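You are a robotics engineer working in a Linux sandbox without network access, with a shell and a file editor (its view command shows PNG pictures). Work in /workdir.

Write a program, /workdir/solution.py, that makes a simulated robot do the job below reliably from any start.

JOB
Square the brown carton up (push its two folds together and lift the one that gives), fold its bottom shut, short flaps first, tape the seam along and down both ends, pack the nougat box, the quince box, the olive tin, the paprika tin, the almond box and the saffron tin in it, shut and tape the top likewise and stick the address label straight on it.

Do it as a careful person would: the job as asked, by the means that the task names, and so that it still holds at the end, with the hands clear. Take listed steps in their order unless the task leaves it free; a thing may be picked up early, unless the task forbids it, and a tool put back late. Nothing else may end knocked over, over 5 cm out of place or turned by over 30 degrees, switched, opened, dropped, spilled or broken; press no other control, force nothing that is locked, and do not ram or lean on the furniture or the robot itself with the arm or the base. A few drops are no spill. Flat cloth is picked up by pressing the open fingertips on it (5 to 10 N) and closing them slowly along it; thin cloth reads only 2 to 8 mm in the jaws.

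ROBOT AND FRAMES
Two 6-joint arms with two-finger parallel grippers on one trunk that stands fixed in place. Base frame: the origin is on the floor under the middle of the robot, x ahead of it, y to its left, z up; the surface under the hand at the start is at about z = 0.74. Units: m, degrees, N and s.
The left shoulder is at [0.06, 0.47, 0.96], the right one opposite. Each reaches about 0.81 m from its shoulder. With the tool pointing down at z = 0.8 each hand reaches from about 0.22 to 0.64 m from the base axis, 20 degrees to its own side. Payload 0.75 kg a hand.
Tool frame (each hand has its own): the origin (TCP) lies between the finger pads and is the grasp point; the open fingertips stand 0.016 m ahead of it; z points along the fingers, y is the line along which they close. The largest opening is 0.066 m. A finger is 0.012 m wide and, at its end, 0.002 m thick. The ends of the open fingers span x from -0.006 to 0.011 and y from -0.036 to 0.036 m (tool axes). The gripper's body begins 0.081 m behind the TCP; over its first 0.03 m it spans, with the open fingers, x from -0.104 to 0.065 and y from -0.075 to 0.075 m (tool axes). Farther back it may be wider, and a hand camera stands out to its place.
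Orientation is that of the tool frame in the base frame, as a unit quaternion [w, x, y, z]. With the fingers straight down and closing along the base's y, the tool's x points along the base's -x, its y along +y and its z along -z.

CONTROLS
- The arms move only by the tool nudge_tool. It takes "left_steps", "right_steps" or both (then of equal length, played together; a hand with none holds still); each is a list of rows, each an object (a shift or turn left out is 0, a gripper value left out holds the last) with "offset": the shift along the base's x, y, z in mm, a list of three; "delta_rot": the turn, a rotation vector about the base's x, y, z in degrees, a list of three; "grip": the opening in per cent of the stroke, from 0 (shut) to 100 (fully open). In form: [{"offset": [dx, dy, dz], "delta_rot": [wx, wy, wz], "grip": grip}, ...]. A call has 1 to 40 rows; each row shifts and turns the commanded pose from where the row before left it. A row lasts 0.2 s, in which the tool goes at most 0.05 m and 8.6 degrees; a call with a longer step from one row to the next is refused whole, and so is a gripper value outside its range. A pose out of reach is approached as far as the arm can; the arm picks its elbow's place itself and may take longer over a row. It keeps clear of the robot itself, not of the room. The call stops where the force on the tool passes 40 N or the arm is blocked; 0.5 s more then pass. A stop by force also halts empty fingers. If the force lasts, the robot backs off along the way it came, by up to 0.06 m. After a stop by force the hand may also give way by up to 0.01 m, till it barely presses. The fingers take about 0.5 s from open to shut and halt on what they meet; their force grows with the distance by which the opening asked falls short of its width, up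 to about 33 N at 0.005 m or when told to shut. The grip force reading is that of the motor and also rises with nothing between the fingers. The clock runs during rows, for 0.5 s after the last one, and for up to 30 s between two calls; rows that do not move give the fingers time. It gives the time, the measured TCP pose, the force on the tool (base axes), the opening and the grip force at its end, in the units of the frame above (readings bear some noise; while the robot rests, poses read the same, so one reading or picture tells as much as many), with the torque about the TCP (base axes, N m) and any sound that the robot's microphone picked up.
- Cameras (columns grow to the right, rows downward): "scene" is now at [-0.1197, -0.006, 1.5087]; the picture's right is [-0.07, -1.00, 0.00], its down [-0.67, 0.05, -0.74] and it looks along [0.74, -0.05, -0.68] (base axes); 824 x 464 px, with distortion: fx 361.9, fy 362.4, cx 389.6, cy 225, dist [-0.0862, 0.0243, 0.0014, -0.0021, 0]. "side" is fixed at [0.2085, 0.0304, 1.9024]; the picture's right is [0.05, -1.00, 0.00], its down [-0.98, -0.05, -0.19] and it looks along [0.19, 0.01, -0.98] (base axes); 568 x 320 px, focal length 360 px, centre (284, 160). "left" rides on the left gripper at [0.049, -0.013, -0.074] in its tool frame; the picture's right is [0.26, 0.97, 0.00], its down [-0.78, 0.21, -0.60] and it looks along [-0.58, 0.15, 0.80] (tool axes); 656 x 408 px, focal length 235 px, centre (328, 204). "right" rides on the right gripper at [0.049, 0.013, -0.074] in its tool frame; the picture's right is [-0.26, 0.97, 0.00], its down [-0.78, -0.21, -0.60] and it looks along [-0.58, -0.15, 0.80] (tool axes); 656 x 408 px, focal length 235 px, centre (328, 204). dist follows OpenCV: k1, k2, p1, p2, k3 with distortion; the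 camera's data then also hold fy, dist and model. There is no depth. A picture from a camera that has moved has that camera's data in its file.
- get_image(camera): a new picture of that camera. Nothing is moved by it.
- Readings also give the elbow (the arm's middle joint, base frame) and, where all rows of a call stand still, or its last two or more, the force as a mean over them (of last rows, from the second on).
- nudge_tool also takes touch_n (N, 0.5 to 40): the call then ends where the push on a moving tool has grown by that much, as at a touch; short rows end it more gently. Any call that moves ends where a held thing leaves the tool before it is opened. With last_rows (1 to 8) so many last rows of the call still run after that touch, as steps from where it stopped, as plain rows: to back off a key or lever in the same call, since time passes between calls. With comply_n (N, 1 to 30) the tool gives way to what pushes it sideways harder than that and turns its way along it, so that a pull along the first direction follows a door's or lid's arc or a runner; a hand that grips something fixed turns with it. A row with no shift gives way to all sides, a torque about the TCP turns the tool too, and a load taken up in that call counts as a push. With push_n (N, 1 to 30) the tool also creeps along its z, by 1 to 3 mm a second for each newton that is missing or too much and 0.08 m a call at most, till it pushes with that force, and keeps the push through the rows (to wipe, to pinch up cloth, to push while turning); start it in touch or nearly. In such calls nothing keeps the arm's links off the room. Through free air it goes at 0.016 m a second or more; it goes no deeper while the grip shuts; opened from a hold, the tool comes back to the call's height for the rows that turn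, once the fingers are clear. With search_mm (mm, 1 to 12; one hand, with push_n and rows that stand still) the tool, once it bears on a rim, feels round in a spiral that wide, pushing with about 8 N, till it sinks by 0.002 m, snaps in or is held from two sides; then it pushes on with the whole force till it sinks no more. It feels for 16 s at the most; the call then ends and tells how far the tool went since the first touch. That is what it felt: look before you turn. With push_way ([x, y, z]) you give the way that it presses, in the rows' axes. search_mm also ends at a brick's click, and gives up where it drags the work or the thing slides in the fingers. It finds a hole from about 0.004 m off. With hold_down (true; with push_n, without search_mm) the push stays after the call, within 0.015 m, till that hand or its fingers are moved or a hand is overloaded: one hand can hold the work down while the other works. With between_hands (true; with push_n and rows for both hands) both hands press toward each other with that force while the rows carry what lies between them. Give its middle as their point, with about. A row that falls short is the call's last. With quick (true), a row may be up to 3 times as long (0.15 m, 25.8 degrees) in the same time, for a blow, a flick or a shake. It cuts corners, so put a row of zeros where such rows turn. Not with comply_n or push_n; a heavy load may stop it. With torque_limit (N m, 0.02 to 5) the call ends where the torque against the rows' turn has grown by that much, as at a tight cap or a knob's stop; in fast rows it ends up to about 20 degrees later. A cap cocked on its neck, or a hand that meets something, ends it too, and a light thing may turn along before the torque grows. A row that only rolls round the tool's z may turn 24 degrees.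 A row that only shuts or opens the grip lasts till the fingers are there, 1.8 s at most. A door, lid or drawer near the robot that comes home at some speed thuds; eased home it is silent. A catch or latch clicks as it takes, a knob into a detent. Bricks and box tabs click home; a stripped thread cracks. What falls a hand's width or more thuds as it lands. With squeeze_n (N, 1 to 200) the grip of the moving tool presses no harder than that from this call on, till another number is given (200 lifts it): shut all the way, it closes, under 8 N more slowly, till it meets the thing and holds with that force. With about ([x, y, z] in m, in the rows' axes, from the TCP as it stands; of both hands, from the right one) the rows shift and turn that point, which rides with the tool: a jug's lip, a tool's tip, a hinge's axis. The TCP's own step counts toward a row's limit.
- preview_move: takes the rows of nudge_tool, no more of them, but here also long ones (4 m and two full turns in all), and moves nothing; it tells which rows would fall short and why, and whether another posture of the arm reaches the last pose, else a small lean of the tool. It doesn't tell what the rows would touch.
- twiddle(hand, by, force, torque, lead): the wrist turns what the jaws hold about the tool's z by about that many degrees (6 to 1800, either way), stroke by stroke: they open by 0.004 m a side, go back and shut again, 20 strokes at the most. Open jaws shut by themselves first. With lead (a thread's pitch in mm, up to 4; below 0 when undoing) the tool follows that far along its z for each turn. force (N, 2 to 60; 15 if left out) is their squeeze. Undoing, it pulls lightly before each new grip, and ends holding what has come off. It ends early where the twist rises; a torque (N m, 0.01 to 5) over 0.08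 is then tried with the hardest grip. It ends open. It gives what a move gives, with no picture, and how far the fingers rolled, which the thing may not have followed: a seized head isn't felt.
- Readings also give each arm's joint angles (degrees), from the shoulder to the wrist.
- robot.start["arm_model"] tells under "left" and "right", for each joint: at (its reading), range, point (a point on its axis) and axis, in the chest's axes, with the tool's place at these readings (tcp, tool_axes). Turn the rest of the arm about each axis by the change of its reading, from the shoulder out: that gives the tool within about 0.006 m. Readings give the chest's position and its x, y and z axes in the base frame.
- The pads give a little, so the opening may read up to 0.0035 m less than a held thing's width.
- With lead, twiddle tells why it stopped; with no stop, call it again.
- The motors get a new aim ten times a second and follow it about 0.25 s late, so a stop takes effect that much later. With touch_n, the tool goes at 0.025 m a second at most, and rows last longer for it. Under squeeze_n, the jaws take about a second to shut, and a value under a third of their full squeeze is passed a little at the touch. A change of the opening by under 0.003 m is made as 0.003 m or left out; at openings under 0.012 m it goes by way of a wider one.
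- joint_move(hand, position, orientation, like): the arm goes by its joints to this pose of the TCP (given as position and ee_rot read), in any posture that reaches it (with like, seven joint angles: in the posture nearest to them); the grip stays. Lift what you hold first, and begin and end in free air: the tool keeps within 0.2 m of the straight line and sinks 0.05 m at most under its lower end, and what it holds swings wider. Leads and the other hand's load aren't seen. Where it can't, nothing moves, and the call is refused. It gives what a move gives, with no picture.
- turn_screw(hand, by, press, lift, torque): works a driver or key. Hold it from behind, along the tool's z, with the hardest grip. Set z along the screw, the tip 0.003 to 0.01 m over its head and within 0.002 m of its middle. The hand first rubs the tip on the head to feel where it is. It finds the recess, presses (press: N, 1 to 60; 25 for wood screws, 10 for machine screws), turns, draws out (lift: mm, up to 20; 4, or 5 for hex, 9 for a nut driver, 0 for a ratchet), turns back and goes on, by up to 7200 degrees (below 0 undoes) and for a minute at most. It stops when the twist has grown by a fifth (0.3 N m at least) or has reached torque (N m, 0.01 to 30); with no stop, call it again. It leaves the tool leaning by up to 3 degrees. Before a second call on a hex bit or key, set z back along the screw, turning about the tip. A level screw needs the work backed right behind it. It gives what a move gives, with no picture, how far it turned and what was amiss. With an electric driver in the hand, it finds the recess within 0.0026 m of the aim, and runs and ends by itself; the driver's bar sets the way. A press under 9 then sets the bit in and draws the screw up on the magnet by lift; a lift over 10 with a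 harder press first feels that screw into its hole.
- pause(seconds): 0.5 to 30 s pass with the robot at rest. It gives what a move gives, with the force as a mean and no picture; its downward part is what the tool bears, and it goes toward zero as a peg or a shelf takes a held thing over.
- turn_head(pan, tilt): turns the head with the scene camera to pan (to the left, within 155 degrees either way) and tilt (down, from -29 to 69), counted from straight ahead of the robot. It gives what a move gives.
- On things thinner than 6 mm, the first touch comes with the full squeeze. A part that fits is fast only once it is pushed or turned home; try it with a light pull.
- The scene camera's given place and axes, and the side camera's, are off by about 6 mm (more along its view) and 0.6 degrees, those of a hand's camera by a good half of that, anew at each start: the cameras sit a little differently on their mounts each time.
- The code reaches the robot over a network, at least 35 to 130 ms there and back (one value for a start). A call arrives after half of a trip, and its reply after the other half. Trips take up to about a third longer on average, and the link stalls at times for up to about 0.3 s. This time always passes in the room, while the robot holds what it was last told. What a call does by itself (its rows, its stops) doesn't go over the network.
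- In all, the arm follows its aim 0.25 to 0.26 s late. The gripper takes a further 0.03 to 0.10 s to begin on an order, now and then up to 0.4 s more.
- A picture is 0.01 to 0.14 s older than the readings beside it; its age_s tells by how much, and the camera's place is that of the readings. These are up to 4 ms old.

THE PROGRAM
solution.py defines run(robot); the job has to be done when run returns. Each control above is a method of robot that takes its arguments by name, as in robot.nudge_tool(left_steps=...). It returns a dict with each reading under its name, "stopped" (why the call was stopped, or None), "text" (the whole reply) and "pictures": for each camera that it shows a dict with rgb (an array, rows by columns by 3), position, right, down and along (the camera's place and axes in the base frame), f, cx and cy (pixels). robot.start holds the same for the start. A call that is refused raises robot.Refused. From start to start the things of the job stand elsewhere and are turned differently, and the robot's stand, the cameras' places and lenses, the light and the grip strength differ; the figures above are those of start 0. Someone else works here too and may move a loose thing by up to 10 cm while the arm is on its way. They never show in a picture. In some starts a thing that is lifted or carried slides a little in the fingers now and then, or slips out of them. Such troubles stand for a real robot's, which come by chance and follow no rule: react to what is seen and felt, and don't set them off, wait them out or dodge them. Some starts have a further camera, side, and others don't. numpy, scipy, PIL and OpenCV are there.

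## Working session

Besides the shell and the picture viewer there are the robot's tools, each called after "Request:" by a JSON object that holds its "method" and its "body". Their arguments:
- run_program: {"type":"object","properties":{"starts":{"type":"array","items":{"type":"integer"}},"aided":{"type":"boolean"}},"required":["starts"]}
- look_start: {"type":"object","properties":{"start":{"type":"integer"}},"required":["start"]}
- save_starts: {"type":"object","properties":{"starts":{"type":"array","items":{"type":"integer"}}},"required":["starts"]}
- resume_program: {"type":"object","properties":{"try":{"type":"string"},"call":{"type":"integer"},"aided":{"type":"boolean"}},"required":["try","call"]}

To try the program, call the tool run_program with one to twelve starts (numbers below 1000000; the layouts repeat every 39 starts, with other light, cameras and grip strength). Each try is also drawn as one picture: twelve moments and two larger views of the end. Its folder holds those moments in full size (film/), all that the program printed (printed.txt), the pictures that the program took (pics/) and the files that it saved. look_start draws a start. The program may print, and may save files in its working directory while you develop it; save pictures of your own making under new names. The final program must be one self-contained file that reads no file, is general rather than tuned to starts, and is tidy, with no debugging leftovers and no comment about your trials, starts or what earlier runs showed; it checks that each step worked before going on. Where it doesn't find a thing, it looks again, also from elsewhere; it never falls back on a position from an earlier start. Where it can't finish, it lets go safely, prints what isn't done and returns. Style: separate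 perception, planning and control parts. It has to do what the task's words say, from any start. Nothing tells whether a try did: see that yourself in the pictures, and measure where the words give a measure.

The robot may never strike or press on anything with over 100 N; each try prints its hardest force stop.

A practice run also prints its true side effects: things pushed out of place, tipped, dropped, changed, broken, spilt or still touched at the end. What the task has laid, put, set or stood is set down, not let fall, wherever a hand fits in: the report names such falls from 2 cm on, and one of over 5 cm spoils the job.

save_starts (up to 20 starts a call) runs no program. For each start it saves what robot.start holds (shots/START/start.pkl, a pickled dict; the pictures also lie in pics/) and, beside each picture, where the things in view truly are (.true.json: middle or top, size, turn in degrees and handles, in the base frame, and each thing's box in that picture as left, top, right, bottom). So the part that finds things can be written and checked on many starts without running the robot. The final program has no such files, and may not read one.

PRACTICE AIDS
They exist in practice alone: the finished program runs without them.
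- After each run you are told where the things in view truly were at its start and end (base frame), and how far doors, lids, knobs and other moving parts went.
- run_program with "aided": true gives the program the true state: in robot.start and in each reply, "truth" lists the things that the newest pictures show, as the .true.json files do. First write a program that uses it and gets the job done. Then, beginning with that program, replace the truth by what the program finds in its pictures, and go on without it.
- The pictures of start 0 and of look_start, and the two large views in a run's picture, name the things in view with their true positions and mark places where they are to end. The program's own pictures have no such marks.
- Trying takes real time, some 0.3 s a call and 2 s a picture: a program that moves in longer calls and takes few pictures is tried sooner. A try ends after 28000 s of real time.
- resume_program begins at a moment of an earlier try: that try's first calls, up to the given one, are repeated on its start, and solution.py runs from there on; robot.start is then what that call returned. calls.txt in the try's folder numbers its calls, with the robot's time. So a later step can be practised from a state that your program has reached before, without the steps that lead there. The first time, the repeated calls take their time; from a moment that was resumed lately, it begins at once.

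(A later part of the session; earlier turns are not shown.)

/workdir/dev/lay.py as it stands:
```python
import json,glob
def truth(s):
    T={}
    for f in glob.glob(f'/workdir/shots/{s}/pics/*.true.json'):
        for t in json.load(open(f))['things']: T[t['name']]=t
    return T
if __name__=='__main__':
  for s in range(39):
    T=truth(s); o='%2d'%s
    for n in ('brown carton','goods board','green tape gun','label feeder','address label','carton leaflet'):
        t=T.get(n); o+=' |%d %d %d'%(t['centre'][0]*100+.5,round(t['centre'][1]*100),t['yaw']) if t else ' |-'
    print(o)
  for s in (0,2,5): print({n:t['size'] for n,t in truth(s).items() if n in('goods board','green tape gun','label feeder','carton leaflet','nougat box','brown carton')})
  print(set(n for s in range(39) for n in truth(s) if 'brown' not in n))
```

View /workdir/tmp/a4.png

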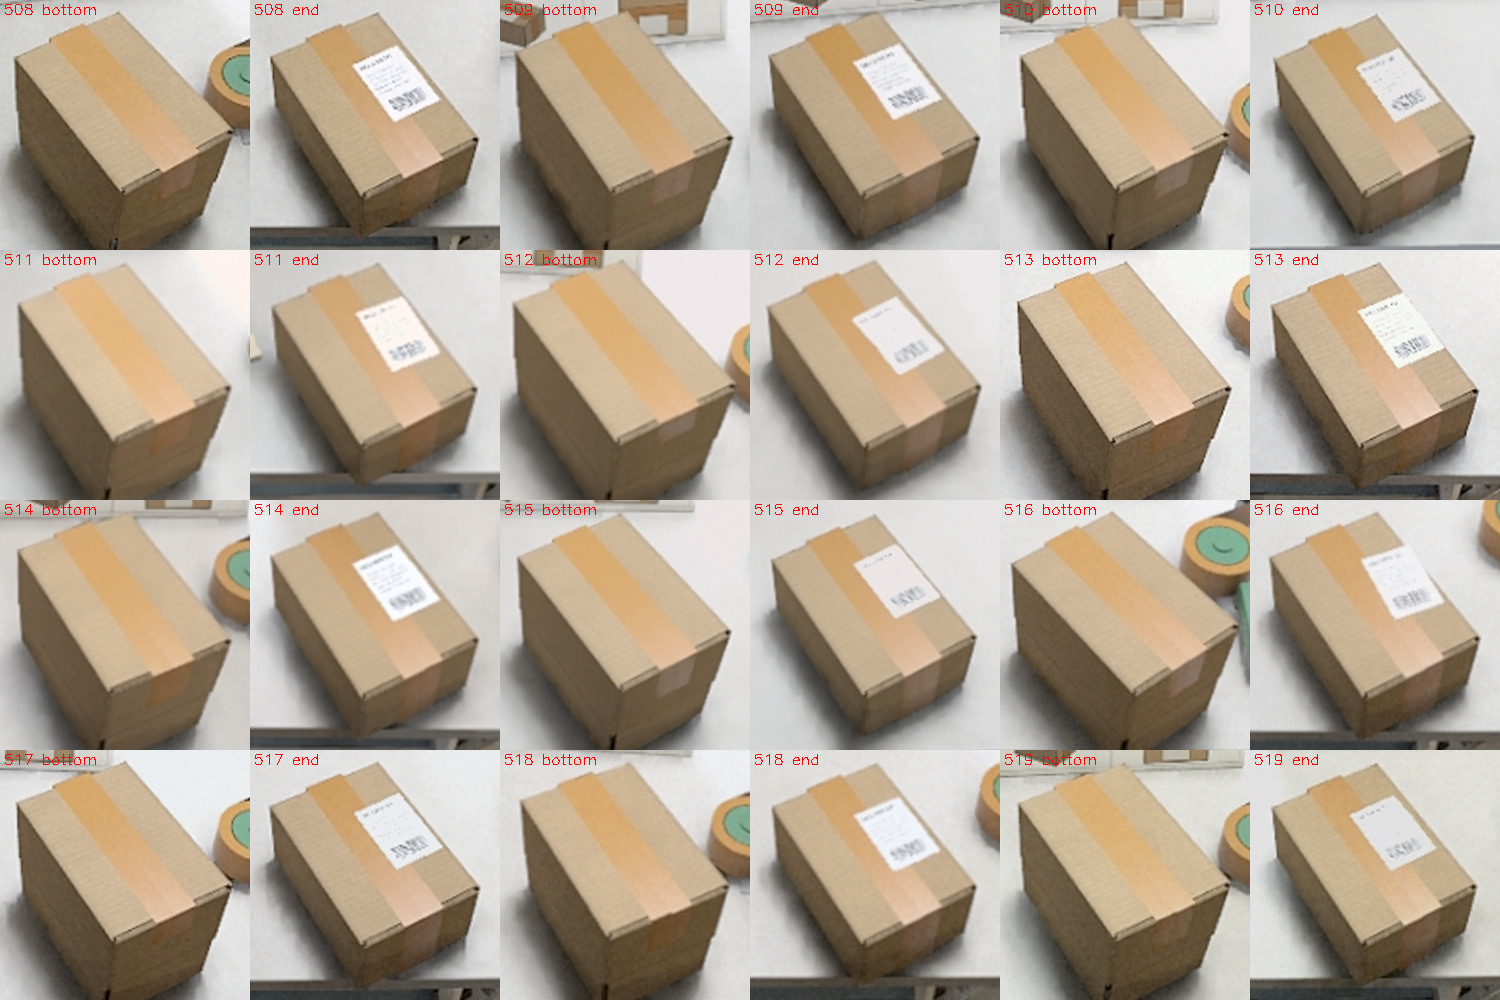

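View /workdir/tmp/al.png

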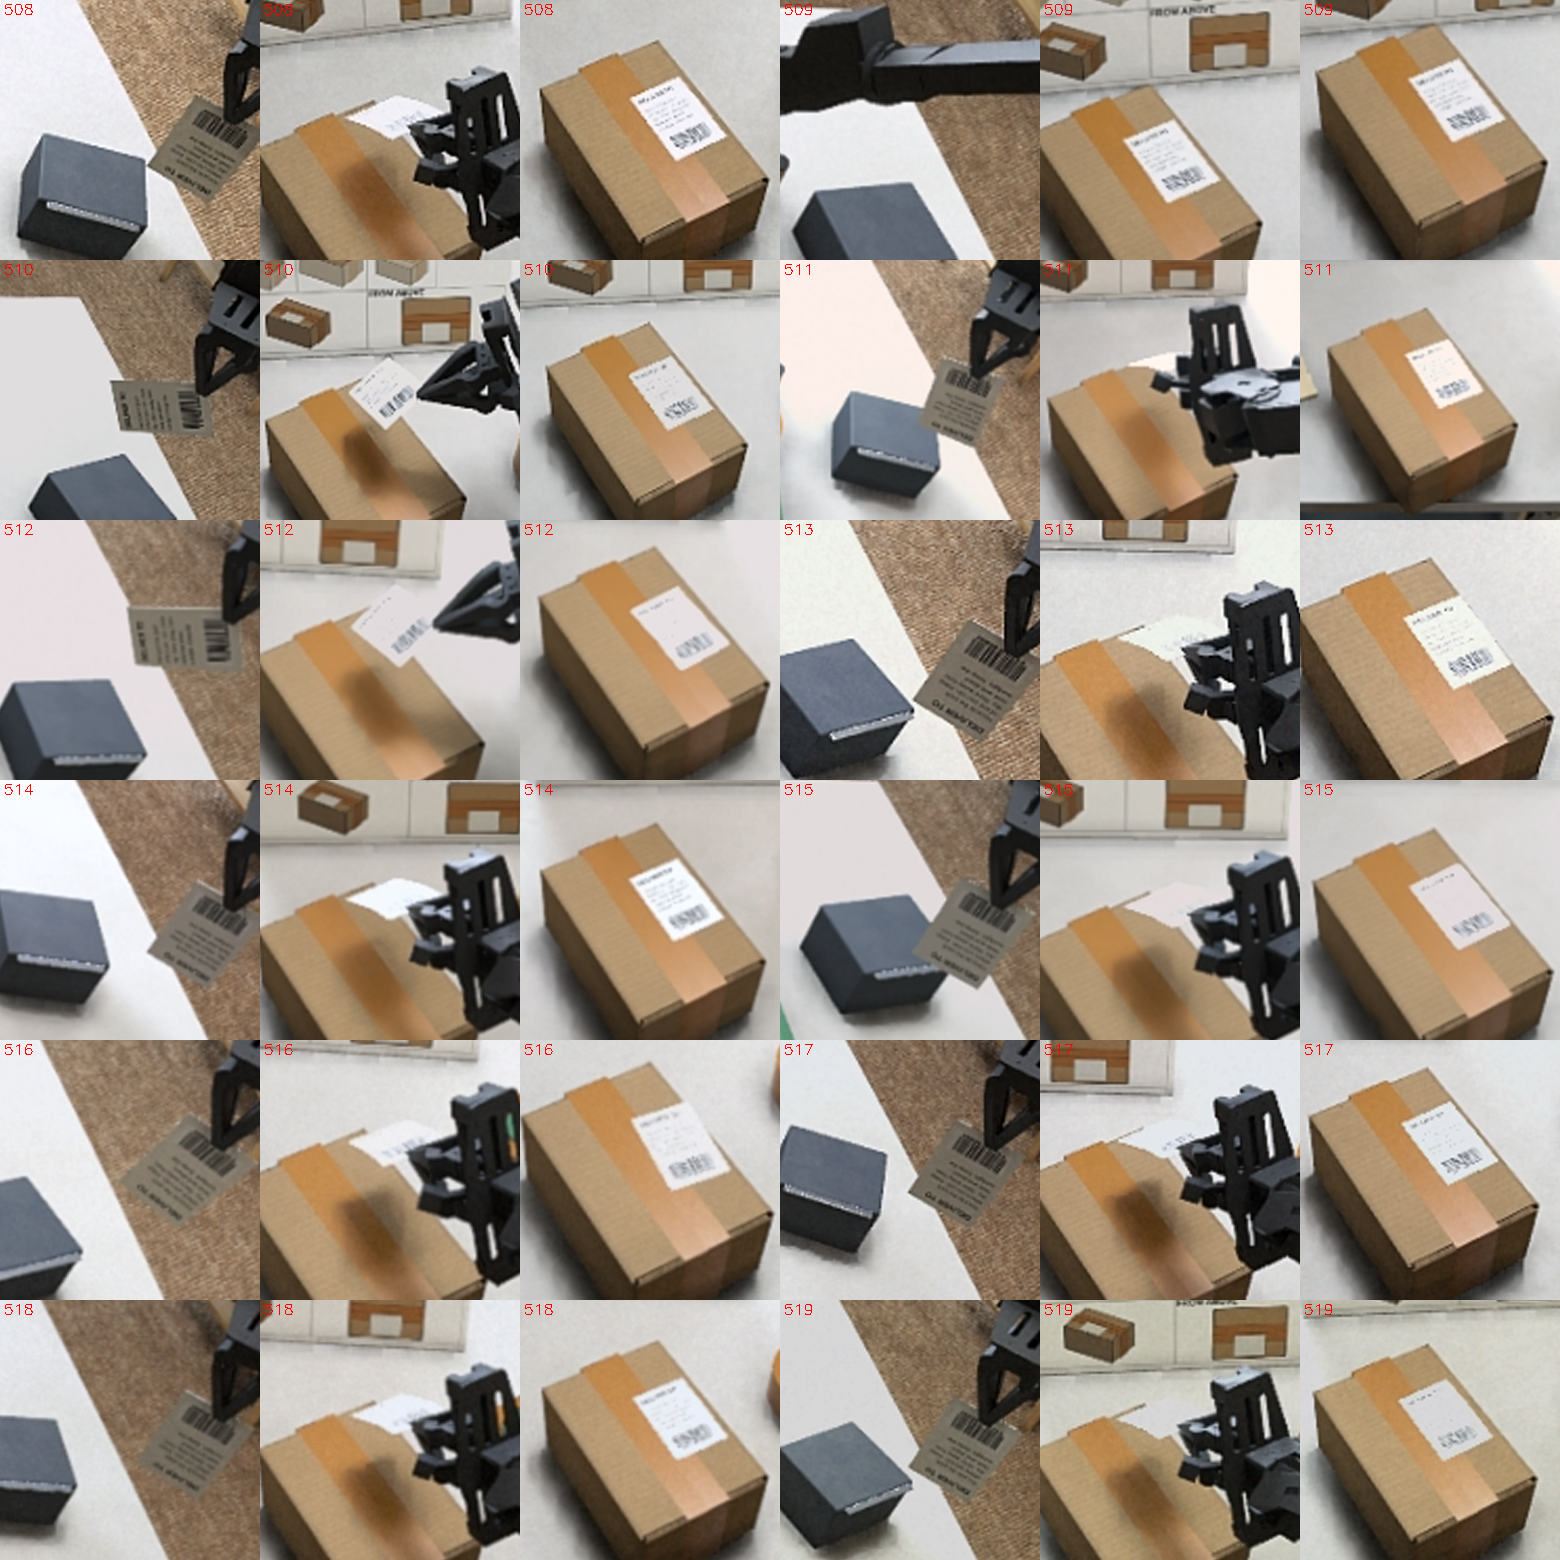

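```bash
cd /workdir && grep -n "label" src/*.py | grep -n "def \|class " ; sed -n '/^def find_held_label/,/^def [a-z_]*(/p' src/c_things.py; cat tmp/l5.py
```

```text
5:src/c_things.py:411:def feeder_close_up(label, view):
7:src/c_things.py:418:def held_label_parts(tool, side, x):
9:src/c_things.py:423:def find_held_label(view, tool, side, skew, pinch):
17:src/e_plan.py:553:def label_pinch(skew):
19:src/e_plan.py:558:def peeling(label):
35:src/g_job.py:872:    def take_label(self):
43:src/g_job.py:895:    def stick_label(self):
def find_held_label(view, tool, side, skew, pinch):
    """The angle between the fingers and the length of the label, which may have swung round, and how sure that is."""
    def model(x):
        return held_label_parts(tool, side, x)

    gauge, best = edge_gauge(view, 0.8), (-1.0, vec(skew, *pinch))
    shifts = np.array(list(itertools.product(*[np.arange(-0.012, 0.013, 0.002)] * 2, [0])))
    for turn in range(-30, 31, 3):
        label, = model(vec(skew + turn, *pinch))
        outline = Outline([label], view)
        if len(outline.uv) > 10:
            scores = gauge(outline, outline.points - (shifts @ label.pose.R.T)[:, None]) - abs(turn) / 300
            best = max(best, (scores.max(), vec(skew + turn, *(pinch + shifts[scores.argmax()]))), key=lambda item: item[0])
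    x, backing = fit(model, best[1], (5, 0.003, 0.003, 0.001), [view], None, (2, 2))
    return x[0], backing


def is_white(view, middle):
from vz import *
for run in sorted(glob.glob('runs/129_*')+glob.glob('runs/134_*')):
    V=views(run[5:]); I=[i for i,v in enumerate(V) if v['by'][0]=='take_label']
    if not I: continue
    v=V[I[-1]]; t=V[I[-1]-1]['tools']['right']; side=np.sign(t.R[2,1]); w=mkview(v); skew=wrap(atan2d(t.R[1,2],t.R[0,2])-yaw_of(v['label'].pose))
    T=[x['T'] for x in V if x['by'][0]=='stick_label'][-1]
    print(run[-3:],side,round(skew),' '.join('%.1f/%.2f'%find_held_label(w,v['tools']['right'],side,skew+g,label_pinch(skew)) for g in (0,-10,10)), 'address label' in T and 'brown carton' in T and wrap(T['address label']['yaw']-T['brown carton']['yaw']+90,180))
```

```bash
cd /workdir && sed -n 370,460p src/c_things.py; sed -n 540,625p src/e_plan.py; sed -n 855,950p src/g_job.py
```

```text
def tape_on_lid(carton, view, places):
    """How plainly the tape shows at the worst of these places along the seam."""
    return min(tape_contrast(view, carton.top + carton.u * along, carton.u, carton.w) for along in places)


def tape_on_end(carton, view, side):
    """Likewise, from the edge of this end down; the near one is in the shade."""
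    wall = carton.wall(side)
    return min(tape_contrast(view, wall @ vec(0, CARD / 2, HEIGHT / 2 - depth), Z, wall.R[:, 0], side == NEAR)
               for depth in (0.01, 0.018, 0.03))


LABEL = vec(0.09, 0.06, 0)
LABEL_HEIGHT = TABLE + 0.0755
FEEDER = vec(0.1086, 0.118, 0.074)


def feeder_parts(x):
    """The label and the feeder under it, from the label's middle and the way into the feeder; a fourth number raises them."""
    label = Pose(vec(x[0], x[1], LABEL_HEIGHT + sum(x[3:])), rot_z(x[2]))
    return [Box(label, LABEL / 2), Box(label @ Pose(vec(0.0425, 0, -0.0385), np.eye(3)), FEEDER / 2)]


def slate(view):
    bluish = np.maximum(ramp(view.saturation, 0.25, 0.15), ramp(np.abs(wrap(view.hue + 140)), 45, 30))
    return np.float32(ramp(view.value, 0.74, 0.6) * bluish)


def find_feeder(views, middle, radius):
    view, place = views[0], middle
    for span in (radius, 0.02):
        place, score = match(view, slate(view), feeder_parts, vec(*place[:2], LABEL_HEIGHT), span, range(-84, 85, 6), unlike=1)
    body = feeder_parts(place)[1].pose.p
    guesses = [vec(*(body - 0.0425 * heading(yaw))[:2], yaw) for yaw in place[2] + vec(0, 90, -90) if abs(yaw) < 100]
    place, _ = max((match_edges(view, feeder_parts, guess, 0.024, 12) for guess in guesses), key=lambda item: item[1])
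    place, backing = fit(feeder_parts, place, (0.004, 0.004, 4), views, None, (4, 3, 2))
    return feeder_parts(place), min(2 * score, 0.3 + backing)


def feeder_close_up(label, view):
    """The feeder whose place is nearly known, also in height, and how sure that is."""
    guess = vec(*label.pose.p[:2], yaw_of(label.pose), label.pose.p[2] - LABEL_HEIGHT)
    place, backing = fit(feeder_parts, guess, (0.004, 0.004, 2, 0.004), [view], None, (8, 5, 3, 2))
    return feeder_parts(place), backing


def held_label_parts(tool, side, x):
    """The label that hangs from the fingertips, from their angle to its length and where on it they are."""
    return [Box(tool @ at_tips(vec(*x[1:]), frame(heading(x[0]), y=side * Z)).inverse(), LABEL / 2)]


def find_held_label(view, tool, side, skew, pinch):
    """The angle between the fingers and the length of the label, which may have swung round, and how sure that is."""
    def model(x):
        return held_label_parts(tool, side, x)

    gauge, best = edge_gauge(view, 0.8), (-1.0, vec(skew, *pinch))
    shifts = np.array(list(itertools.product(*[np.arange(-0.012, 0.013, 0.002)] * 2, [0])))
    for turn in range(-30, 31, 3):
        label, = model(vec(skew + turn, *pinch))
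        outline = Outline([label], view)
        if len(outline.uv) > 10:
            scores = gauge(outline, outline.points - (shifts @ label.pose.R.T)[:, None]) - abs(turn) / 300
            best = max(best, (scores.max(), vec(skew + turn, *(pinch + shifts[scores.argmax()]))), key=lambda item: item[0])
    x, backing = fit(model, best[1], (5, 0.003, 0.003, 0.001), [view], None, (2, 2))
    return x[0], backing


def is_white(view, middle):
    """Whether the label shows round this point."""
    uv = view.project(middle + np.stack(np.meshgrid(*[np.linspace(-0.012, 0.012, 7)] * 2, [0]), -1)[:, :, 0])
    return np.mean((sample(view.value, uv) > 0.72) & (sample(view.saturation, uv) < 0.16)) > 0.5


def leaflet_parts(x):
    """The leaflet on its stand, from the middle of its foot."""
    foot = Pose(vec(x[0], x[1], TABLE), rot_z(x[2]) @ rot_y(33))
    return [Box(foot @ Pose(Z * 0.158, np.eye(3)), (0.003, 0.21, 0.158))]


def find_leaflet(view):
    """By its rows of drawings on white."""
    stroke = disc(0.036 * view.focal[0])
    paper = cv2.morphologyEx(view.rgb.min(2), cv2.MORPH_CLOSE, stroke)
    drawn = ramp(paper - view.rgb.min(2), 0.15, 0.3)
    likeness = np.float32(ramp(paper, 0.6, 0.75) * ramp(cv2.morphologyEx(drawn, cv2.MORPH_CLOSE, stroke), 0.2, 0.6))
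    place = vec(0.66, 0.05)
    for radius in (0.25, 0.08, 0.03):
        place, score = match(view, likeness, leaflet_parts, vec(*place[:2], TABLE), radius, range(-30, 31, 6), 0.008)

def stowing(name, half, carton, spot, piles):
    """Goods at the ends go in leaning, so that the hand clears the short flaps; they are let go at stop 3."""
    along, across = spot
    middle = carton.middle * (1, 1, 0) + carton.u * along + carton.w * across + Z * (TABLE + piles[spot] + half[2])
    grip, place, tilt = goods_grip(name, half), Pose(middle, rot_z(carton.yaw + 90)), 17 * np.sign(along)
    rise = 0.004 + half[2] * (cosd(tilt) - 1) + half[1] * abs(sind(tilt))
    down = (place.turned(rot(carton.w, -tilt), place.p) + Z * rise) @ grip
    over = (place - carton.u * along * 0.9 - carton.w * across * 0.15 + Z * (rise + 0.045)) @ grip
    top = over + Z * (0.96 - over.p[2]) + carton.w * max(-across, 0)
    return [stop(p) for p in (top, over, down + Z * 0.034, down, down + Z * 0.02, over + Z * 0.01, top)]


def label_pinch(skew):
    """Where fingers that come at this angle to its length hold the label: at its free end, or at a corner of that."""
    return vec(-0.034, -0.019 * np.sign(skew) * (abs(skew) > 35), 0)


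def peeling(label):
    """Ways to pinch the label and peel it off; it is pinched at stop 2. Steeper fingers would squeeze it out."""
    way, strokes = label.pose.R[:, 0], []
    for skew, pitch, side in itertools.product((0, 14, -14, 60, 75, -75), (35, 25), (1, -1)):
        coming = rot_z(skew) @ way
        tool = at_tips(label.pose @ label_pinch(skew), frame(leaning(coming, 90 - pitch), y=side * Z))
        strokes.append([stop(tool + offset) for offset in (Z * 0.04 - coming * 0.022, Z * 0.001 - coming * 0.022, 0 * Z,
                                                           way * 0.023 + Z * 0.057, way * 0.023 + Z * 0.1)])
    return strokes


LABEL_ASIDE = -0.034
SHOWING = inverse("right", Pose(forward("right", PARK["right"]).p, rot_z(44) @ DOWN))  # a hanging label faces the head


def laying(carton, side, skew, pinch):
    """Ways to lay the label along the seam, its hanging end first; the fingers draw out after stop 5."""
    way, strokes = heading(carton.yaw + skew), []
    held = carton.top + carton.w * LABEL_ASIDE + rot_z(carton.yaw) @ pinch + Z * 0.003
    lever = np.abs(heading(skew)) @ (LABEL / 2 + np.abs(pinch))
    for pitch in (25, 34, 43):
        poses = [at_tips(held + (way * (1 - cosd(a)) + Z * sind(a)) * lever, frame(leaning(way, 90 - pitch), y=side * Z))
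                 for a in np.linspace(pitch + 5, 0, 4)]
        strokes.append([stop(p) for p in (poses[0] + Z * 0.07, poses[0] + Z * 0.015, *poses,
                                          poses[-1] - way * 0.04 + Z * 0.004, poses[-1] - way * 0.06 + Z * 0.06)])
    return strokes


def dabbing(carton, along):
    """The left fingertips press the label on, so far from its middle."""
    pose = on_lid(carton, -along, LABEL_ASIDE, 0, 35)
    return [stop(pose + Z * 0.04), stop(pose + Z * 0.008), stop(pose), stop(pose, -Z * 5), stop(pose + Z * 0.02)]


# ======================================================================================
# Planning: where to work
# ======================================================================================

def rehearse(room, hand, strokes, opening=0.03, flips=(False,), but=(), load=None):
    """The margin of the best of these strokes, the carton and the other arm aside."""
    def gap_at(postures):
        balls = [arm_balls(hand, q, opening, load)[:-12] for q in postures]
        return room.gaps(np.concatenate(balls), ("carton", *but)).min()

    best = -99.0
    for stroke, flipped in itertools.product(strokes, flips):
        best = max(best, rate(hand, stroke, gap_at, flipped)[0])
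        if best > 15:
            break
    return best


def carton_room(room, carton):
    """How many millimetres the carton keeps from the other things."""
    corners = np.array([part.corners() for part in carton.parts()])
    points = np.concatenate([corners, (corners + corners[:, ::-1][:, [3, 2, 1, 0, 7, 6, 5, 4]]) / 2]).reshape(-1, 3)
    return 1000 * room.gaps(np.c_[points, np.zeros(len(points))], ("carton", "table")).min()


def best_place(places, cost, margins, enough=12):
    """The place of least cost, where each of its margins that is not enough costs too."""
    best = (np.inf, None)
    for place in sorted(places, key=cost):
        total = cost(place)
        for margin in margins(place) if total < best[0] else ():
            total += max(enough - margin, 0) ** 2 / 12
            if total >= best[0]:
                break
            if not self.find_dropped(name):
                return
        raise Failure(f"the {name} does not stay in the hand")

    def pack_all(self):
        if max(self.carton.flaps[[LEFT, RIGHT]]) > SPLAYED:
            self.splay()
        self.overview = self.look_over_table()
        for name in list(self.goods):
            self.pack(name)
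            del self.goods[name]
        self.park("left")

    def shut_top(self):
        self.raise_long_flaps()
        self.shut_long_flaps()

    def take_label(self):
        """Returns how the label lies in the hand: which side is up, how far it is turned, and where it is pinched."""
        self.see_feeder_closely()
        for _ in range(4):
            strokes = self.line_up(lambda: {"right": peeling(self.label)}, self.see_feeder, {"right": 0.03},
                                   {"right": (False, True)}, ("feeder",))
            self.follow(strokes, 1, 2)
            self.body.settle("right")
            self.follow(strokes, 2, 3, step=0.01)
            self.body.settle("right")
            tool = self.arms["right"].pose
            self.grasp(strokes, 200)
            self.work(strokes, 3, 4, step=0.006)
            self.follow(strokes, 4, step=0.015)
            self.go_to("right", SHOWING, rest=2)
            view = self.look()
            if not is_white(view, self.label.pose @ (X * 0.02)):
                side, skew = np.sign(tool.R[2, 1]), wrap(atan2d(tool.R[1, 2], tool.R[0, 2]) - yaw_of(self.label.pose))
                seen, backing = find_held_label(view, self.arms["right"].pose, side, skew, label_pinch(skew))
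                return side, seen if backing > 0.6 else skew, label_pinch(skew)
            self.release("right", 0.03)
        raise Failure("the label does not come off")

    def stick_label(self):
        held = self.take_label()
        strokes = self.line_up(lambda: {"right": laying(self.carton, *held)}, self.see_carton, {"right": None},
                               {"right": (False, True)})
        self.follow(strokes, 1, 2)
        self.body.settle("right")
        self.work(strokes, 2, 6, step=0.005)
        self.approach("left", [dabbing(self.carton, 0.02)], 0.02, but=("right",))
        self.work({"left": dabbing(self.carton, 0.02)}, 1, 4, step=0.005)
        self.release("right", 0.008)
        self.work(strokes, 6, 7, step=0.005)
        self.follow(strokes, 7)
        self.work({"left": dabbing(self.carton, 0.02)}, 4)
        for along in (-0.03, -0.018, 0.008, 0.03):
            self.work({"left": dabbing(self.carton, along)}, 1)
        self.back_off("left", Z * 0.03)
        self.park(*HANDS)
        if not is_white(self.look(), self.carton.top + self.carton.w * LABEL_ASIDE + self.carton.u * 0.01):
            raise Failure("the label is not on the lid")

    def return_gun(self):
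        """A gun that was laid aside goes back to where it was found."""
        if gun_gap(self.gun, self.gun_found) > 0.75:
            self.room.gun_home = self.gun_found
            self.bring_to(clear_of_gun, 33)
            self.move_gun()

    def steps(self):
        return [("finding the things", self.survey), ("making room", self.make_room),
                ("squaring the carton up", self.square_up), ("standing it bottom up", self.stand_up),
                ("folding the bottom's short flaps", self.fold_short_flaps), ("shutting the bottom", self.shut_long_flaps),
                ("taping the bottom", self.tape), ("turning the carton over", self.turn_over),
                ("packing the goods", self.pack_all),
                ("folding the top's short flaps", self.fold_short_flaps), ("shutting the top", self.shut_top),
                ("taping the top", self.tape), ("sticking the label on", self.stick_label),
                ("putting the tape gun back", self.return_gun)]

    def carry_out(self, step):
        """A step that breaks off is begun once more, from where the things then are."""
        try:
            step()
        except (Failure, self.robot.Refused):
            self.let_go()
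            if self.gun_found:
                self.take_stock()
            step()

    def take_stock(self):
        for name, box in self.goods.items():
            self.note_goods(name, box)
        if self.carton.stance == LYING:
            self.see_lying_carton()
        else:
            self.see_carton({flap: (min(self.carton.flaps[flap] - 20, 10), 90) for flap in (LEFT, RIGHT)}, 0.04)
        self.note_gun(self.gun)
        self.see_gun_closely()
```

```bash
cd /workdir && cat dev/vz.py; ls runs/140_start516 runs/140_start516/pics | tail -30; tail -40 runs/140_start516/calls.txt | cut -c1-250
```

```text
"""offline helpers: from vz import *"""
import sys,glob,json,pickle,time
sys.path.insert(0,'/workdir/dev')
exec(''.join(open(f).read() for f in sorted(glob.glob('/workdir/src/[a-g]*.py'))))
from lay import truth
np.set_printoptions(precision=1,suppress=True,linewidth=200)
def mm(v): return (np.asarray(v)*1000).round().astype(int).tolist()
def load(f):
    p=json.load(open(f[:-4]+'.json')); p['rgb']=cv2.imread(f)[...,::-1]; return p
def draw(view,things,box=None,k=2,size=None,reach=0,tint=None):
    im=np.uint8(np.clip(view.rgb*215*(.6+.4*view.clear[...,None]),0,255))[...,::-1]; O=[Outline(p,view) for p in things]
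    if box is None:
        uv=np.concatenate([o.uv for o in O]+[np.zeros((0,2))]); uv=uv if len(uv) else np.array([[0,0],[600,400.]]); c=(uv.min(0)+uv.max(0))/2; r=(uv.max(0)-uv.min(0))/2+8
        s=np.array(size or (2*r*k)); r=s/2*max(2*r/s); box=np.r_[c-r,c+r]
    box=np.array(box,float); k=size[0]/(box[2]-box[0]) if size else k; size=size or tuple(int(x) for x in (box[2:]-box[:2])*k)
    im=cv2.warpAffine(np.ascontiguousarray(im),np.array([[k,0,-k*box[0]],[0,k,-k*box[1]]]),size,flags=cv2.INTER_CUBIC)
    for o in O:
        for u,r in zip(o.uv,o.rim): cv2.circle(im,tuple(((u-box[:2])*k).round().astype(int).tolist()),1,(255,0,255) if r else (255,255,0),-1)
    return im
def montage(ims,cols,out='/workdir/tmp/a.png',names=()):
    for im,n in zip(ims,names): cv2.putText(im,str(n),(3,14),0,.5,(0,0,255),1)
    ims=ims+[ims[0]*0]*(-len(ims)%cols); cv2.imwrite(out,np.vstack([np.hstack(ims[i:i+cols]) for i in range(0,len(ims),cols)]))
def shot(s,cam):
    st=pickle.load(open(f'/workdir/shots/{s}/start.pkl','rb')); v=View(cam,st['pictures'][cam])
    v.hide(np.concatenate([arm_balls(h,np.delete(st[h+'_joint angles'],2),.066) for h in HANDS])); return v
def survey(run):
    V,T,ml,mr=pickle.load(open(f'/workdir/runs/{run}/views.pkl','rb')); s=int(run.split('start')[1])
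    E=Eyes(pickle.load(open(f'/workdir/shots/{s%39}/start.pkl','rb'))); E.mounts={'left':Pose(**ml),'right':Pose(**mr)}
    for v in V: v['pic']['rgb']=cv2.imdecode(v['pic']['rgb'],1)
    def mk(i): v=V[i]; return E.view(v['name'],v['pic'],v['q'],np.concatenate([arm_balls(h,v['q'][h]+E.zero(h),.066) for h in HANDS]))
    return E,V,T,mk
RUNS=['071_start%d'%s for s in (17,3,35,2,14)]
def free_sizes():
    i0=Outline.__init__
    def init(s,parts,*a,**k): i0(s,parts,*a,**k); s.h0=np.array([p.half for p in parts])+1e-9
    def misses(s,parts,pose=None):
        A,P,H=[np.array(x) for x in zip(*[(p.pose.R,p.pose.p,p.half+1e-9) for p in parts])]
        return ((s.view.project(P[s.index]+np.einsum("nij,nj->ni",A[s.index],s.local*(H/s.h0)[s.index]),pose)-s.uv)*s.normal).sum(1)-s.offset
    Outline.__init__,Outline.misses=init,misses
def rooms():
    o={}
    for s,(th,n,g) in pickle.load(open('/workdir/tmp/rooms.pkl','rb')).items():
        r=Room(); r.things|={k:[Box(Pose(p,R),h) if t=='Box' else Cylinder(Pose(p,R),h[0],h[2]) for t,p,R,h in P] for k,P in th.items() if k not in('table','platform')}; r.gun_home=Pose(**g); o[s]=(r,Carton(*n,LYING),Pose(**g))
    return o
exec(open('/workdir/dev/harness.py').read().split('class Spy')[0].replace("def log(","def _log("))
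def views(run):
    V=pickle.load(open(f'/workdir/runs/{run}/views.pkl','rb'))
    for v in V: v.update(_unflat({k:v[k] for k in('pose','tools','carton','gun','label','goods','grip')}))
    return V
def mkview(v):
    w=View(v['name'],dict(v['pic'],rgb=cv2.imdecode(v['pic']['rgb'],1))); w.pose=v['pose']; w.hide(v['balls']); return w
def snap(run,n): return _unflat(pickle.load(open(f'/workdir/runs/{run}/snaps.pkl','rb'))[n])
541_scene.json
541_scene.png
543_scene.json
543_scene.png
545_scene.json
545_scene.png
547_scene.json
547_scene.png
549_scene.json
549_scene.png
572_right.json
572_right.png
574_scene.json
574_scene.png
575_scene.json
575_scene.png
577_right.json
577_right.png
580_left.json
580_left.png
583_right.json
583_right.png
585_right.json
585_right.png
594_scene.json
594_scene.png
597_scene.json
597_scene.png
617_scene.json
617_scene.png
547 1053.8 s nudge_tool
548 1057.7 s nudge_tool
549 1057.7 s get_image
550 1061.3 s nudge_tool
551 1063.1 s nudge_tool
552 1063.1 s get_image
553 1067.8 s nudge_tool
554 1067.8 s get_image
555 1069.1 s nudge_tool
556 1069.8 s nudge_tool
557 1070.6 s nudge_tool
558 1071.8 s nudge_tool
559 1072.7 s nudge_tool
560 1075.7 s nudge_tool
561 1076.8 s nudge_tool
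562 1082.2 s nudge_tool
563 1082.3 s get_image
564 1090.9 s nudge_tool
565 1091.9 s nudge_tool
566 1091.9 s get_image
567 1093.0 s nudge_tool
568 1094.0 s nudge_tool
569 1094.7 s nudge_tool
570 1095.5 s nudge_tool
571 1098.5 s nudge_tool
572 1103.0 s nudge_tool
573 1105.8 s nudge_tool
574 1106.7 s nudge_tool
575 1109.1 s nudge_tool
576 1110.0 s nudge_tool
577 1111.2 s nudge_tool
578 1114.3 s nudge_tool
579 1116.7 s nudge_tool
580 1119.5 s nudge_tool
581 1122.0 s nudge_tool
582 1123.2 s nudge_tool
583 1127.9 s nudge_tool
584 1136.4 s nudge_tool
585 1138.6 s nudge_tool
586 1138.6 s get_image
```

```bash
cd /workdir && sed -n 1,400p src/b_vision.py
```

```text
# ======================================================================================
# Perception: pictures, and fitting boxes and cylinders to what they show
# ======================================================================================

TABLE = 0.74


def ramp(value, zero, one):
    return np.clip((value - zero) / (one - zero), 0, 1)


def sample(image, uv):
    """The picture's values at places given as rows by columns by 2; zero outside it."""
    uv = np.clip(uv, -99, 9999).astype(np.float32)
    return cv2.remap(image, uv[..., 0], uv[..., 1], cv2.INTER_LINEAR)


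def disc(radius):
    return cv2.getStructuringElement(cv2.MORPH_ELLIPSE, (2 * int(radius) + 1,) * 2)


class View:
    """A picture, balanced on the white table, and the place of its camera."""

    def __init__(self, name, picture):
        self.name, self.picture = name, picture
        self.told = Pose(picture["position"], frame(picture["along"], x=np.array(picture["right"], float)))
        self.pose = self.told
        self.joints = None
        self.focal = vec(picture["f"], picture.get("fy", picture["f"]))
        self.centre = vec(picture["cx"], picture["cy"]) - 0.5
        self.distortion = np.array(picture.get("dist", np.zeros(5)), float)
        self.rgb = picture["rgb"].astype(np.float32)
        self.clear = np.ones(self.rgb.shape[:2], np.float32)
        self.rgb /= self.white()
        r, g, b = cv2.split(cv2.GaussianBlur(self.rgb, (0, 0), 0.7))
        self.value = np.maximum(np.maximum(r, g), b)
        self.saturation = (self.value - np.minimum(np.minimum(r, g), b)) / (self.value + 0.03)
        self.hue = atan2d((g - b) * 0.866, r - (g + b) / 2)

    def white(self):
        table = np.stack(np.meshgrid(np.linspace(0.3, 0.6, 30), np.linspace(-0.6, 0.6, 90), [TABLE]), -1)[:, :, 0]
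        for pixels in (sample(self.rgb, self.project(table)).reshape(-1, 3), self.rgb[::4, ::4].reshape(-1, 3)):
            pixels = pixels[pixels.min(1) > np.maximum(0.8 * pixels.max(1), 110)]
            if len(pixels) > 100:
                bluish = pixels[:, 2] / pixels[:, 0]
                pixels = pixels[bluish >= np.percentile(bluish, 30)]
                return np.median(pixels[pixels.min(1) >= np.median(pixels.min(1))], 0)
        return np.float32(215)

    def project(self, points, pose=None):
        local = (pose or self.pose).inverse() @ points
        flat = local[..., :2] / np.maximum(local[..., 2:], 1e-3)
        if self.distortion.any():
            k1, k2, p1, p2, _ = self.distortion
            square = np.minimum((flat ** 2).sum(-1, keepdims=True), 4)
            skew = 2 * (flat @ (p2, p1))[..., None]
            flat = flat * (1 + k1 * square + k2 * square ** 2 + skew) + square * (p2, p1)
        return flat * self.focal + self.centre

    def hide(self, balls):
        """Marks where the robot, given as balls (x, y, z, radius), is in the picture."""
        height, width = self.clear.shape
        uv = np.stack(np.meshgrid(np.arange(1.5, width, 4), np.arange(1.5, height, 4)), -1)
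        flat = cv2.undistortPoints(((uv - self.centre) / self.focal).reshape(-1, 1, 2), np.eye(3), self.distortion)
        rays = np.c_[flat[:, 0], np.ones(len(flat))]
        rays /= np.linalg.norm(rays, axis=1, keepdims=True)
        middles = self.pose.inverse() @ balls[:, :3]
        grazing = (middles ** 2).sum(1) - balls[:, 3] ** 2
        hit = (rays @ middles[grazing > 0].T > np.sqrt(grazing[grazing > 0])).any(1)
        self.clear = cv2.resize(np.float32(~hit).reshape(uv.shape[:2]), (width, height))

    def cover(self, parts):
        """Leaves these parts and their shadows out of account; returns the view."""
        for part in parts:
            corners = Box(part.pose, part.half + 0.01).corners()
            cv2.fillConvexPoly(self.clear, cv2.convexHull(np.int32(self.project(corners))), 0)
        return self

    def tint(self, hue, width, least, most=2.0):
        """How well each pixel has this hue, and a saturation between least and most."""
        return np.float32(ramp(np.abs(wrap(self.hue - hue)), width + 5, width - 1)
                          * ramp(self.saturation, least - 0.05, least + 0.05)
                          * ramp(self.saturation, most + 0.05, most - 0.05))

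    def on_plane(self, image, middle, radius, cell):
        """The picture as seen from above on the level plane through middle: x along rows, y down."""
        steps = np.arange(-round(radius / cell), round(radius / cell) + 1) * cell
        uv = self.project(np.stack(np.meshgrid(steps, steps, [0]), -1)[:, :, 0] + middle)
        return sample(image, uv) * sample(self.clear, uv)


class Box:
    """A box with these half sizes."""
    CORNERS = np.array(list(itertools.product((-1, 1), repeat=3)), float)
    EDGES = [(np.eye(3)[a], np.eye(3)[(a + 1) % 3] * i, np.eye(3)[(a + 2) % 3] * j)
             for a in range(3) for i in (-1, 1) for j in (-1, 1)]

    def __init__(self, pose, half):
        self.pose, self.half = pose, np.array(half, float)

    def corners(self):
        return self.pose @ (self.CORNERS * self.half)

    def edges(self, eye, step):
        """In its own axes, for an eye there: points on the edges in sight, their direction, and the way out."""
        found = [np.zeros((0, 9))]
        for along, one, other in self.EDGES:
            facing = sum(eye @ side > abs(self.half @ side) for side in (one, other))
            count = int(2 * (self.half @ along) / step)
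            if count and (facing == 1 or facing == 2 and self.half.min() > 0.004):
                middle = (one + other) * self.half
                out = unit(cross(along, middle - eye) if facing == 1 else one + other)
                points = middle + np.outer((np.arange(count) + 0.5) / count * 2 - 1, along * self.half)
                found.append(np.c_[points, np.tile(np.r_[along, out * np.sign(out @ middle)], (count, 1))])
        return np.split(np.concatenate(found), 3, axis=1)

    def blocks(self, eye, points, beyond=False):
        """Which rays from the eye meet it before their point (or, with beyond, anywhere)."""
        start, way = (eye - self.pose.p) @ self.pose.R, (points - eye) @ self.pose.R + 1e-12
        near, far = (-self.half - start) / way, (self.half - start) / way
        enters, leaves = np.minimum(near, far).max(1), np.maximum(near, far).min(1)
        return (enters < leaves) & (leaves > 0) & (beyond | (enters < 1))

    def distance(self, points):
        outside = np.abs(self.pose.inverse() @ points) - self.half
        return np.linalg.norm(np.maximum(outside, 0), axis=-1) + np.minimum(outside.max(-1), 0)


class Cylinder(Box):
    """A cylinder about its z."""
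    CORNERS = np.array([(cosd(a), sind(a), z) for a in range(0, 360, 20) for z in (-1, 1)])

    def __init__(self, pose, radius, half_height):
        super().__init__(pose, (radius, radius, half_height))

    def edges(self, eye, step):
        radius, _, height = self.half
        angles = np.linspace(0, 360, max(8, int(2 * np.pi * radius / step)), endpoint=False)
        out = np.c_[cosd(angles), sind(angles), 0 * angles]
        found = []
        for end in (-1, 1):
            rim, along = out * radius + Z * end * height, np.cross(Z, out)
            way = np.cross(along, rim - eye)
            way *= np.sign((way * rim).sum(1, keepdims=True)) / np.linalg.norm(way, axis=1, keepdims=True)
            found.append(np.c_[rim, along, way][(end * eye[2] > height) | (out @ eye > radius)])
            grazing = np.degrees(np.arccos(radius / max(norm(eye[:2]), radius)))
            side = heading(atan2d(eye[1], eye[0]) + end * grazing)
            found += [np.r_[side * radius + Z * z, Z, side][None] for z in np.arange(step - height, height, step)]
        return np.split(np.concatenate(found), 3, axis=1)

    def blocks(self, eye, points, beyond=False):
        start, way = (eye - self.pose.p) @ self.pose.R, (points - eye) @ self.pose.R + 1e-12
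        square = (way[:, :2] ** 2).sum(1)
        nearest = -(way[:, :2] @ start[:2]) / square
        chord = np.sqrt(np.maximum(nearest ** 2 - (start[:2] @ start[:2] - self.half[0] ** 2) / square, 0))
        low, high = np.sort([(-self.half[2] - start[2]) / way[:, 2], (self.half[2] - start[2]) / way[:, 2]], axis=0)
        enters, leaves = np.maximum(low, nearest - chord), np.minimum(high, nearest + chord)
        return (enters < leaves) & (leaves > 0) & (beyond | (enters < 1))

    def distance(self, points):
        local = self.pose.inverse() @ points
        outside = np.stack([np.linalg.norm(local[..., :2], axis=-1), np.abs(local[..., 2])], -1) - self.half[1:]
        return np.linalg.norm(np.maximum(outside, 0), axis=-1) + np.minimum(outside.max(-1), 0)


class Sheet:
    """A flat convex polygon, given anticlockwise in its own x and y."""

    def __init__(self, pose, polygon):
        self.pose, self.starts = pose, np.c_[polygon, np.zeros(len(polygon))]
        self.sides = np.roll(self.starts, -1, 0) - self.starts

    def edges(self, eye, step):
        found = []
        for start, side in zip(self.starts, self.sides):
            out = unit(cross(side, start - eye))
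            found += [np.r_[start + unit(side) * length, unit(side), out * np.sign(out @ cross(side, Z))]
                      for length in np.arange(step / 2, norm(side), step)]
        return np.split(np.array(found), 3, axis=1)

    def blocks(self, eye, points, beyond=False):
        start, way = (eye - self.pose.p) @ self.pose.R, (points - eye) @ self.pose.R + 1e-12
        part = -start[2] / way[:, 2]
        inside = np.cross(self.sides, (start + way * part[:, None])[:, None] - self.starts)[..., 2].min(1) > 0
        return inside & (beyond | (part < 1))


class Edge:
    """A straight piece of an outline, with the way out of the thing."""

    def __init__(self, start, end, out):
        self.pose, self.length = Pose(start, frame(end - start, x=out)), norm(end - start)

    def edges(self, eye, step):
        out = unit(cross(Z, eye))
        along = np.linspace(0.1, 0.9, 12)[:, None] * Z * self.length
        return along, 0 * along + Z, 0 * along + out * np.sign(out[0])

    def blocks(self, eye, points, beyond=False):
        return np.zeros(len(points), bool)


class Outline:
    """Points on the edges of some parts that a view should show, and the edges found near them."""

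    def __init__(self, parts, view, only=None, screens=()):
        eye, rows = view.pose.p, []
        for i in range(len(parts)) if only is None else only:
            pose = parts[i].pose
            local, along, out = parts[i].edges(pose.inverse() @ eye, max(4 * norm(pose.p - eye) / view.focal[0], 0.003))
            rows.append(np.c_[np.full(len(local), i), local, pose @ local, along @ pose.R.T, out @ pose.R.T])
        index, local, points, along, out = np.split(np.concatenate(rows), [1, 4, 7, 10], axis=1)
        uv = view.project(points)
        tangent = view.project(points + along * 1e-4) - uv
        normal = tangent[:, ::-1] * (1, -1) / (np.linalg.norm(tangent, axis=1, keepdims=True) + 1e-12)
        normal *= np.sign(((view.project(points + out * 1e-4) - uv) * normal).sum(1, keepdims=True))
        keep = (points - eye) @ view.pose.R[:, 2] > 0.02
        if len(uv):
            keep &= sample(view.clear, uv[None])[0] > 0.99
        keep &= ~np.any([part.blocks(eye, points + out * 0.0012) for part in [*parts, *screens]], axis=0)
        self.view, self.index, self.local = view, index[keep, 0].astype(int), local[keep]
        self.points, self.uv, self.normal = points[keep], uv[keep], normal[keep]
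        self.rim = ~np.any([part.blocks(eye, (points + out * 0.003)[keep], True) for part in parts], axis=0)
        self.offset, self.strength = np.zeros((2, keep.sum()))

    def search(self, reach, tint=None):
        """Seeks within reach pixels across each edge: on the rim for the end of the tint, else for any step."""
        if not len(self.uv):
            return self
        steps = np.arange(-reach - 3, reach + 4)
        across = self.uv[:, None] + self.normal[:, None] * steps[:, None]
        lines = [across + self.normal[:, None, ::-1] * (side, -side) for side in (-1.3, 0, 1.3)]
        colour = sum(sample(self.view.rgb, line) for line in lines) / 3

        def step_in(values):
            return (values[:, 4:-2] + values[:, 5:-1] - values[:, 2:-4] - values[:, 1:-5]) / 2

        change = step_in(colour)
        strength = np.linalg.norm(change, axis=2) / (colour[:, 3:-3].mean(2) + 0.25) * 2.5
        if tint is not None:
            fading = -step_in(sum(sample(tint, line) for line in lines) / 3)
            strength = np.where(self.rim[:, None], fading * (1 + 0.2 * np.tanh(strength)), strength * (reach <= 4))
            change = change - 0.85 * change.mean(2, keepdims=True) * self.rim[:, None, None]
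        strength = strength * (sample(self.view.clear, across)[:, 3:-3] > 0.99)
        best = (strength * (1 - 0.35 * np.abs(steps[3:-3]) / (reach + 1))).argmax(1)
        rows = np.arange(len(best))
        window = colour[rows[:, None], best[:, None] + np.arange(7)]
        slope = np.maximum(np.einsum("nsc,nc->ns", np.diff(window, axis=1), change[rows, best]), 0) ** 2 + 1e-12
        self.offset = best - reach + slope @ np.arange(-2.5, 3) / slope.sum(1)
        self.strength = np.minimum(strength[rows, best], 1)
        return self

    def misses(self, parts, pose=None):
        """How many pixels each point, as these parts have it, lies off the edge found for it."""
        axes, places = np.array([part.pose.R for part in parts]), np.array([part.pose.p for part in parts])
        points = places[self.index] + np.einsum("nij,nj->ni", axes[self.index], self.local)
        return ((self.view.project(points, pose) - self.uv) * self.normal).sum(1) - self.offset


def fit(model, guess, spread, views, tint=None, reaches=(10, 6, 3, 2), cameras=None, screens=(), prior=None):
    """Adjusts the numbers of a model till its edges lie on those in the views.

    model turns the numbers into parts, cameras (if given) into the views' poses; spread tells how
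    far each may be off. Returns them and the share of the rim that was found where it should be.
    """
    x, spread = np.array(guess, float), np.array(spread, float)
    prior = x.copy() if prior is None else prior
    tints = [tint and tint(view) for view in views]

    def misses(x):
        parts, poses = model(x), cameras(x) if cameras else [None] * len(views)
        return np.concatenate([outline.misses(parts, pose) for outline, pose in zip(outlines, poses)])

    for reach in reaches:
        for view, pose in zip(views, cameras(x) if cameras else ()):
            view.pose = pose
        outlines = [Outline(model(x), view, screens=screens).search(reach, t) for view, t in zip(views, tints)]
        trust = ramp(np.concatenate([outline.strength for outline in outlines]), 0.15, 0.5)
        left = misses(x)
        slopes = np.array([(misses(x + d * 1e-3) - left) / 1e-3 for d in np.diag(spread)]).T
        move = np.zeros(len(x))
        for scale in np.linspace(max(reach / 2, 0.7), max(reach / 6, 0.7), 6):
            weighted = slopes.T * trust / (1 + ((left + slopes @ move) / scale) ** 2) / (4 + scale ** 2)
            move = -np.linalg.solve(weighted @ slopes + np.eye(len(x)), weighted @ left + (x - prior) / spread)
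        x = x + move * spread
    for view, pose in zip(views, cameras(x) if cameras else ()):
        view.pose = pose
    return x, support(model(x), views, tint, screens)


def support(parts, views, tint=None, screens=()):
    """The share of the parts' rim that the views show where it should be."""
    outlines = [Outline(parts, view, screens=screens).search(3, tint and tint(view)) for view in views]
    found = sum((o.rim & (o.strength > 0.25) & (np.abs(o.offset) < 1.5)).sum() for o in outlines)
    return found / max(sum(o.rim.sum() for o in outlines), 20)


def match(view, likeness, model, middle, radius, yaws, cell=0.003, unlike=0, on=None):
    """Seeks a thing within radius of middle, and on a box if that is given, by its likeness in each pixel.

    model turns (x, y, yaw) into parts, of which the first so many are unlike the thing.
    Returns the best (x, y, yaw) and its score, 1 at best.
    """
    eye, shadows = view.pose.p, []
    for yaw in yaws:
        rays = [part.corners() - eye for part in model(vec(*middle[:2], yaw))]
        shadows.append([(eye + r * (middle[2] - eye[2]) / np.minimum(r[:, 2:], -0.02) - middle)[:, :2] for r in rays])
    border = 0.012
    half = int(np.ceil((max(np.abs(s).max() for shadow in shadows for s in shadow) + border) / cell)) + 1
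    seen = view.on_plane(2 * likeness - 1, middle, (round(radius / cell) + half) * cell, cell)
    steps = np.arange(-round(radius / cell), round(radius / cell) + 1) * cell
    places = np.stack(np.meshgrid(middle[0] + steps, middle[1] + steps, [on.pose.p[2] if on else 0]), -1)[:, :, 0]
    barred, best = np.float32(on.distance(places) > 0) if on else 0, (-9.0, None)
    for yaw, shadow in zip(yaws, shadows):
        inside = np.zeros((2 * half + 1,) * 2, np.float32)
        for i, points in reversed(list(enumerate(shadow))):
            cv2.fillConvexPoly(inside, cv2.convexHull(np.int32((points / cell + half) * 16)), int(i >= unlike), shift=4)
        ring = cv2.dilate(inside, disc(border / cell)) - inside
        scores = cv2.matchTemplate(seen, 0.6 * inside / inside.sum() - 0.4 * ring / ring.sum(), cv2.TM_CCORR)
        _, score, _, (column, row) = cv2.minMaxLoc(scores - barred)
        if score > best[0]:
            best = (score, vec(*places[row, column, :2], yaw))
    return best[1], best[0]


def edge_gauge(view, blur):
    """A function that tells how well an outline lies on edges of the picture, for each set of places of its points."""
    soft = np.log(cv2.GaussianBlur(view.rgb, (0, 0), blur) + 0.15)
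    slopes = [cv2.Sobel(soft, -1, 1 - k, k) * view.clear[..., None] * blur / 8 for k in (0, 1)]

    def gauge(outline, places):
        uv = view.project(places)
        across, along = (np.linalg.norm(sum(sample(slopes[k], uv) * way[:, k:k + 1] for k in (0, 1)), axis=2)
                         for way in (outline.normal, outline.normal[:, ::-1] * (1, -1)))
        return np.clip((across - along) / 0.1, -0.3, 1).mean(1)
    return gauge


def match_edges(view, model, guess, radius, turn, screens=(), cell=0.002):
    """The (x, y, yaw) near the guess at which the model's edges lie best on edges of the picture."""
    gauge = edge_gauge(view, max(0.6 * cell * view.focal[0] / norm(view.pose.p - model(guess)[0].pose.p), 0.8))
    steps = np.arange(-radius, radius + 1e-6, cell)
    shifts = np.array([(x, y, 0) for x in steps for y in steps])
    best = (-1.0, guess)
    for yaw in guess[2] + np.arange(-turn, turn + 1, 4):
        outline = Outline(model(vec(*guess[:2], yaw)), view, screens=screens)
        if len(outline.uv) > 10:
            scores = gauge(outline, outline.points + shifts[:, None])
            if scores.max() > best[0]:
                best = (scores.max(), vec(*(guess[:2] + shifts[scores.argmax(), :2]), yaw))
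    return best[1], best[0]
```

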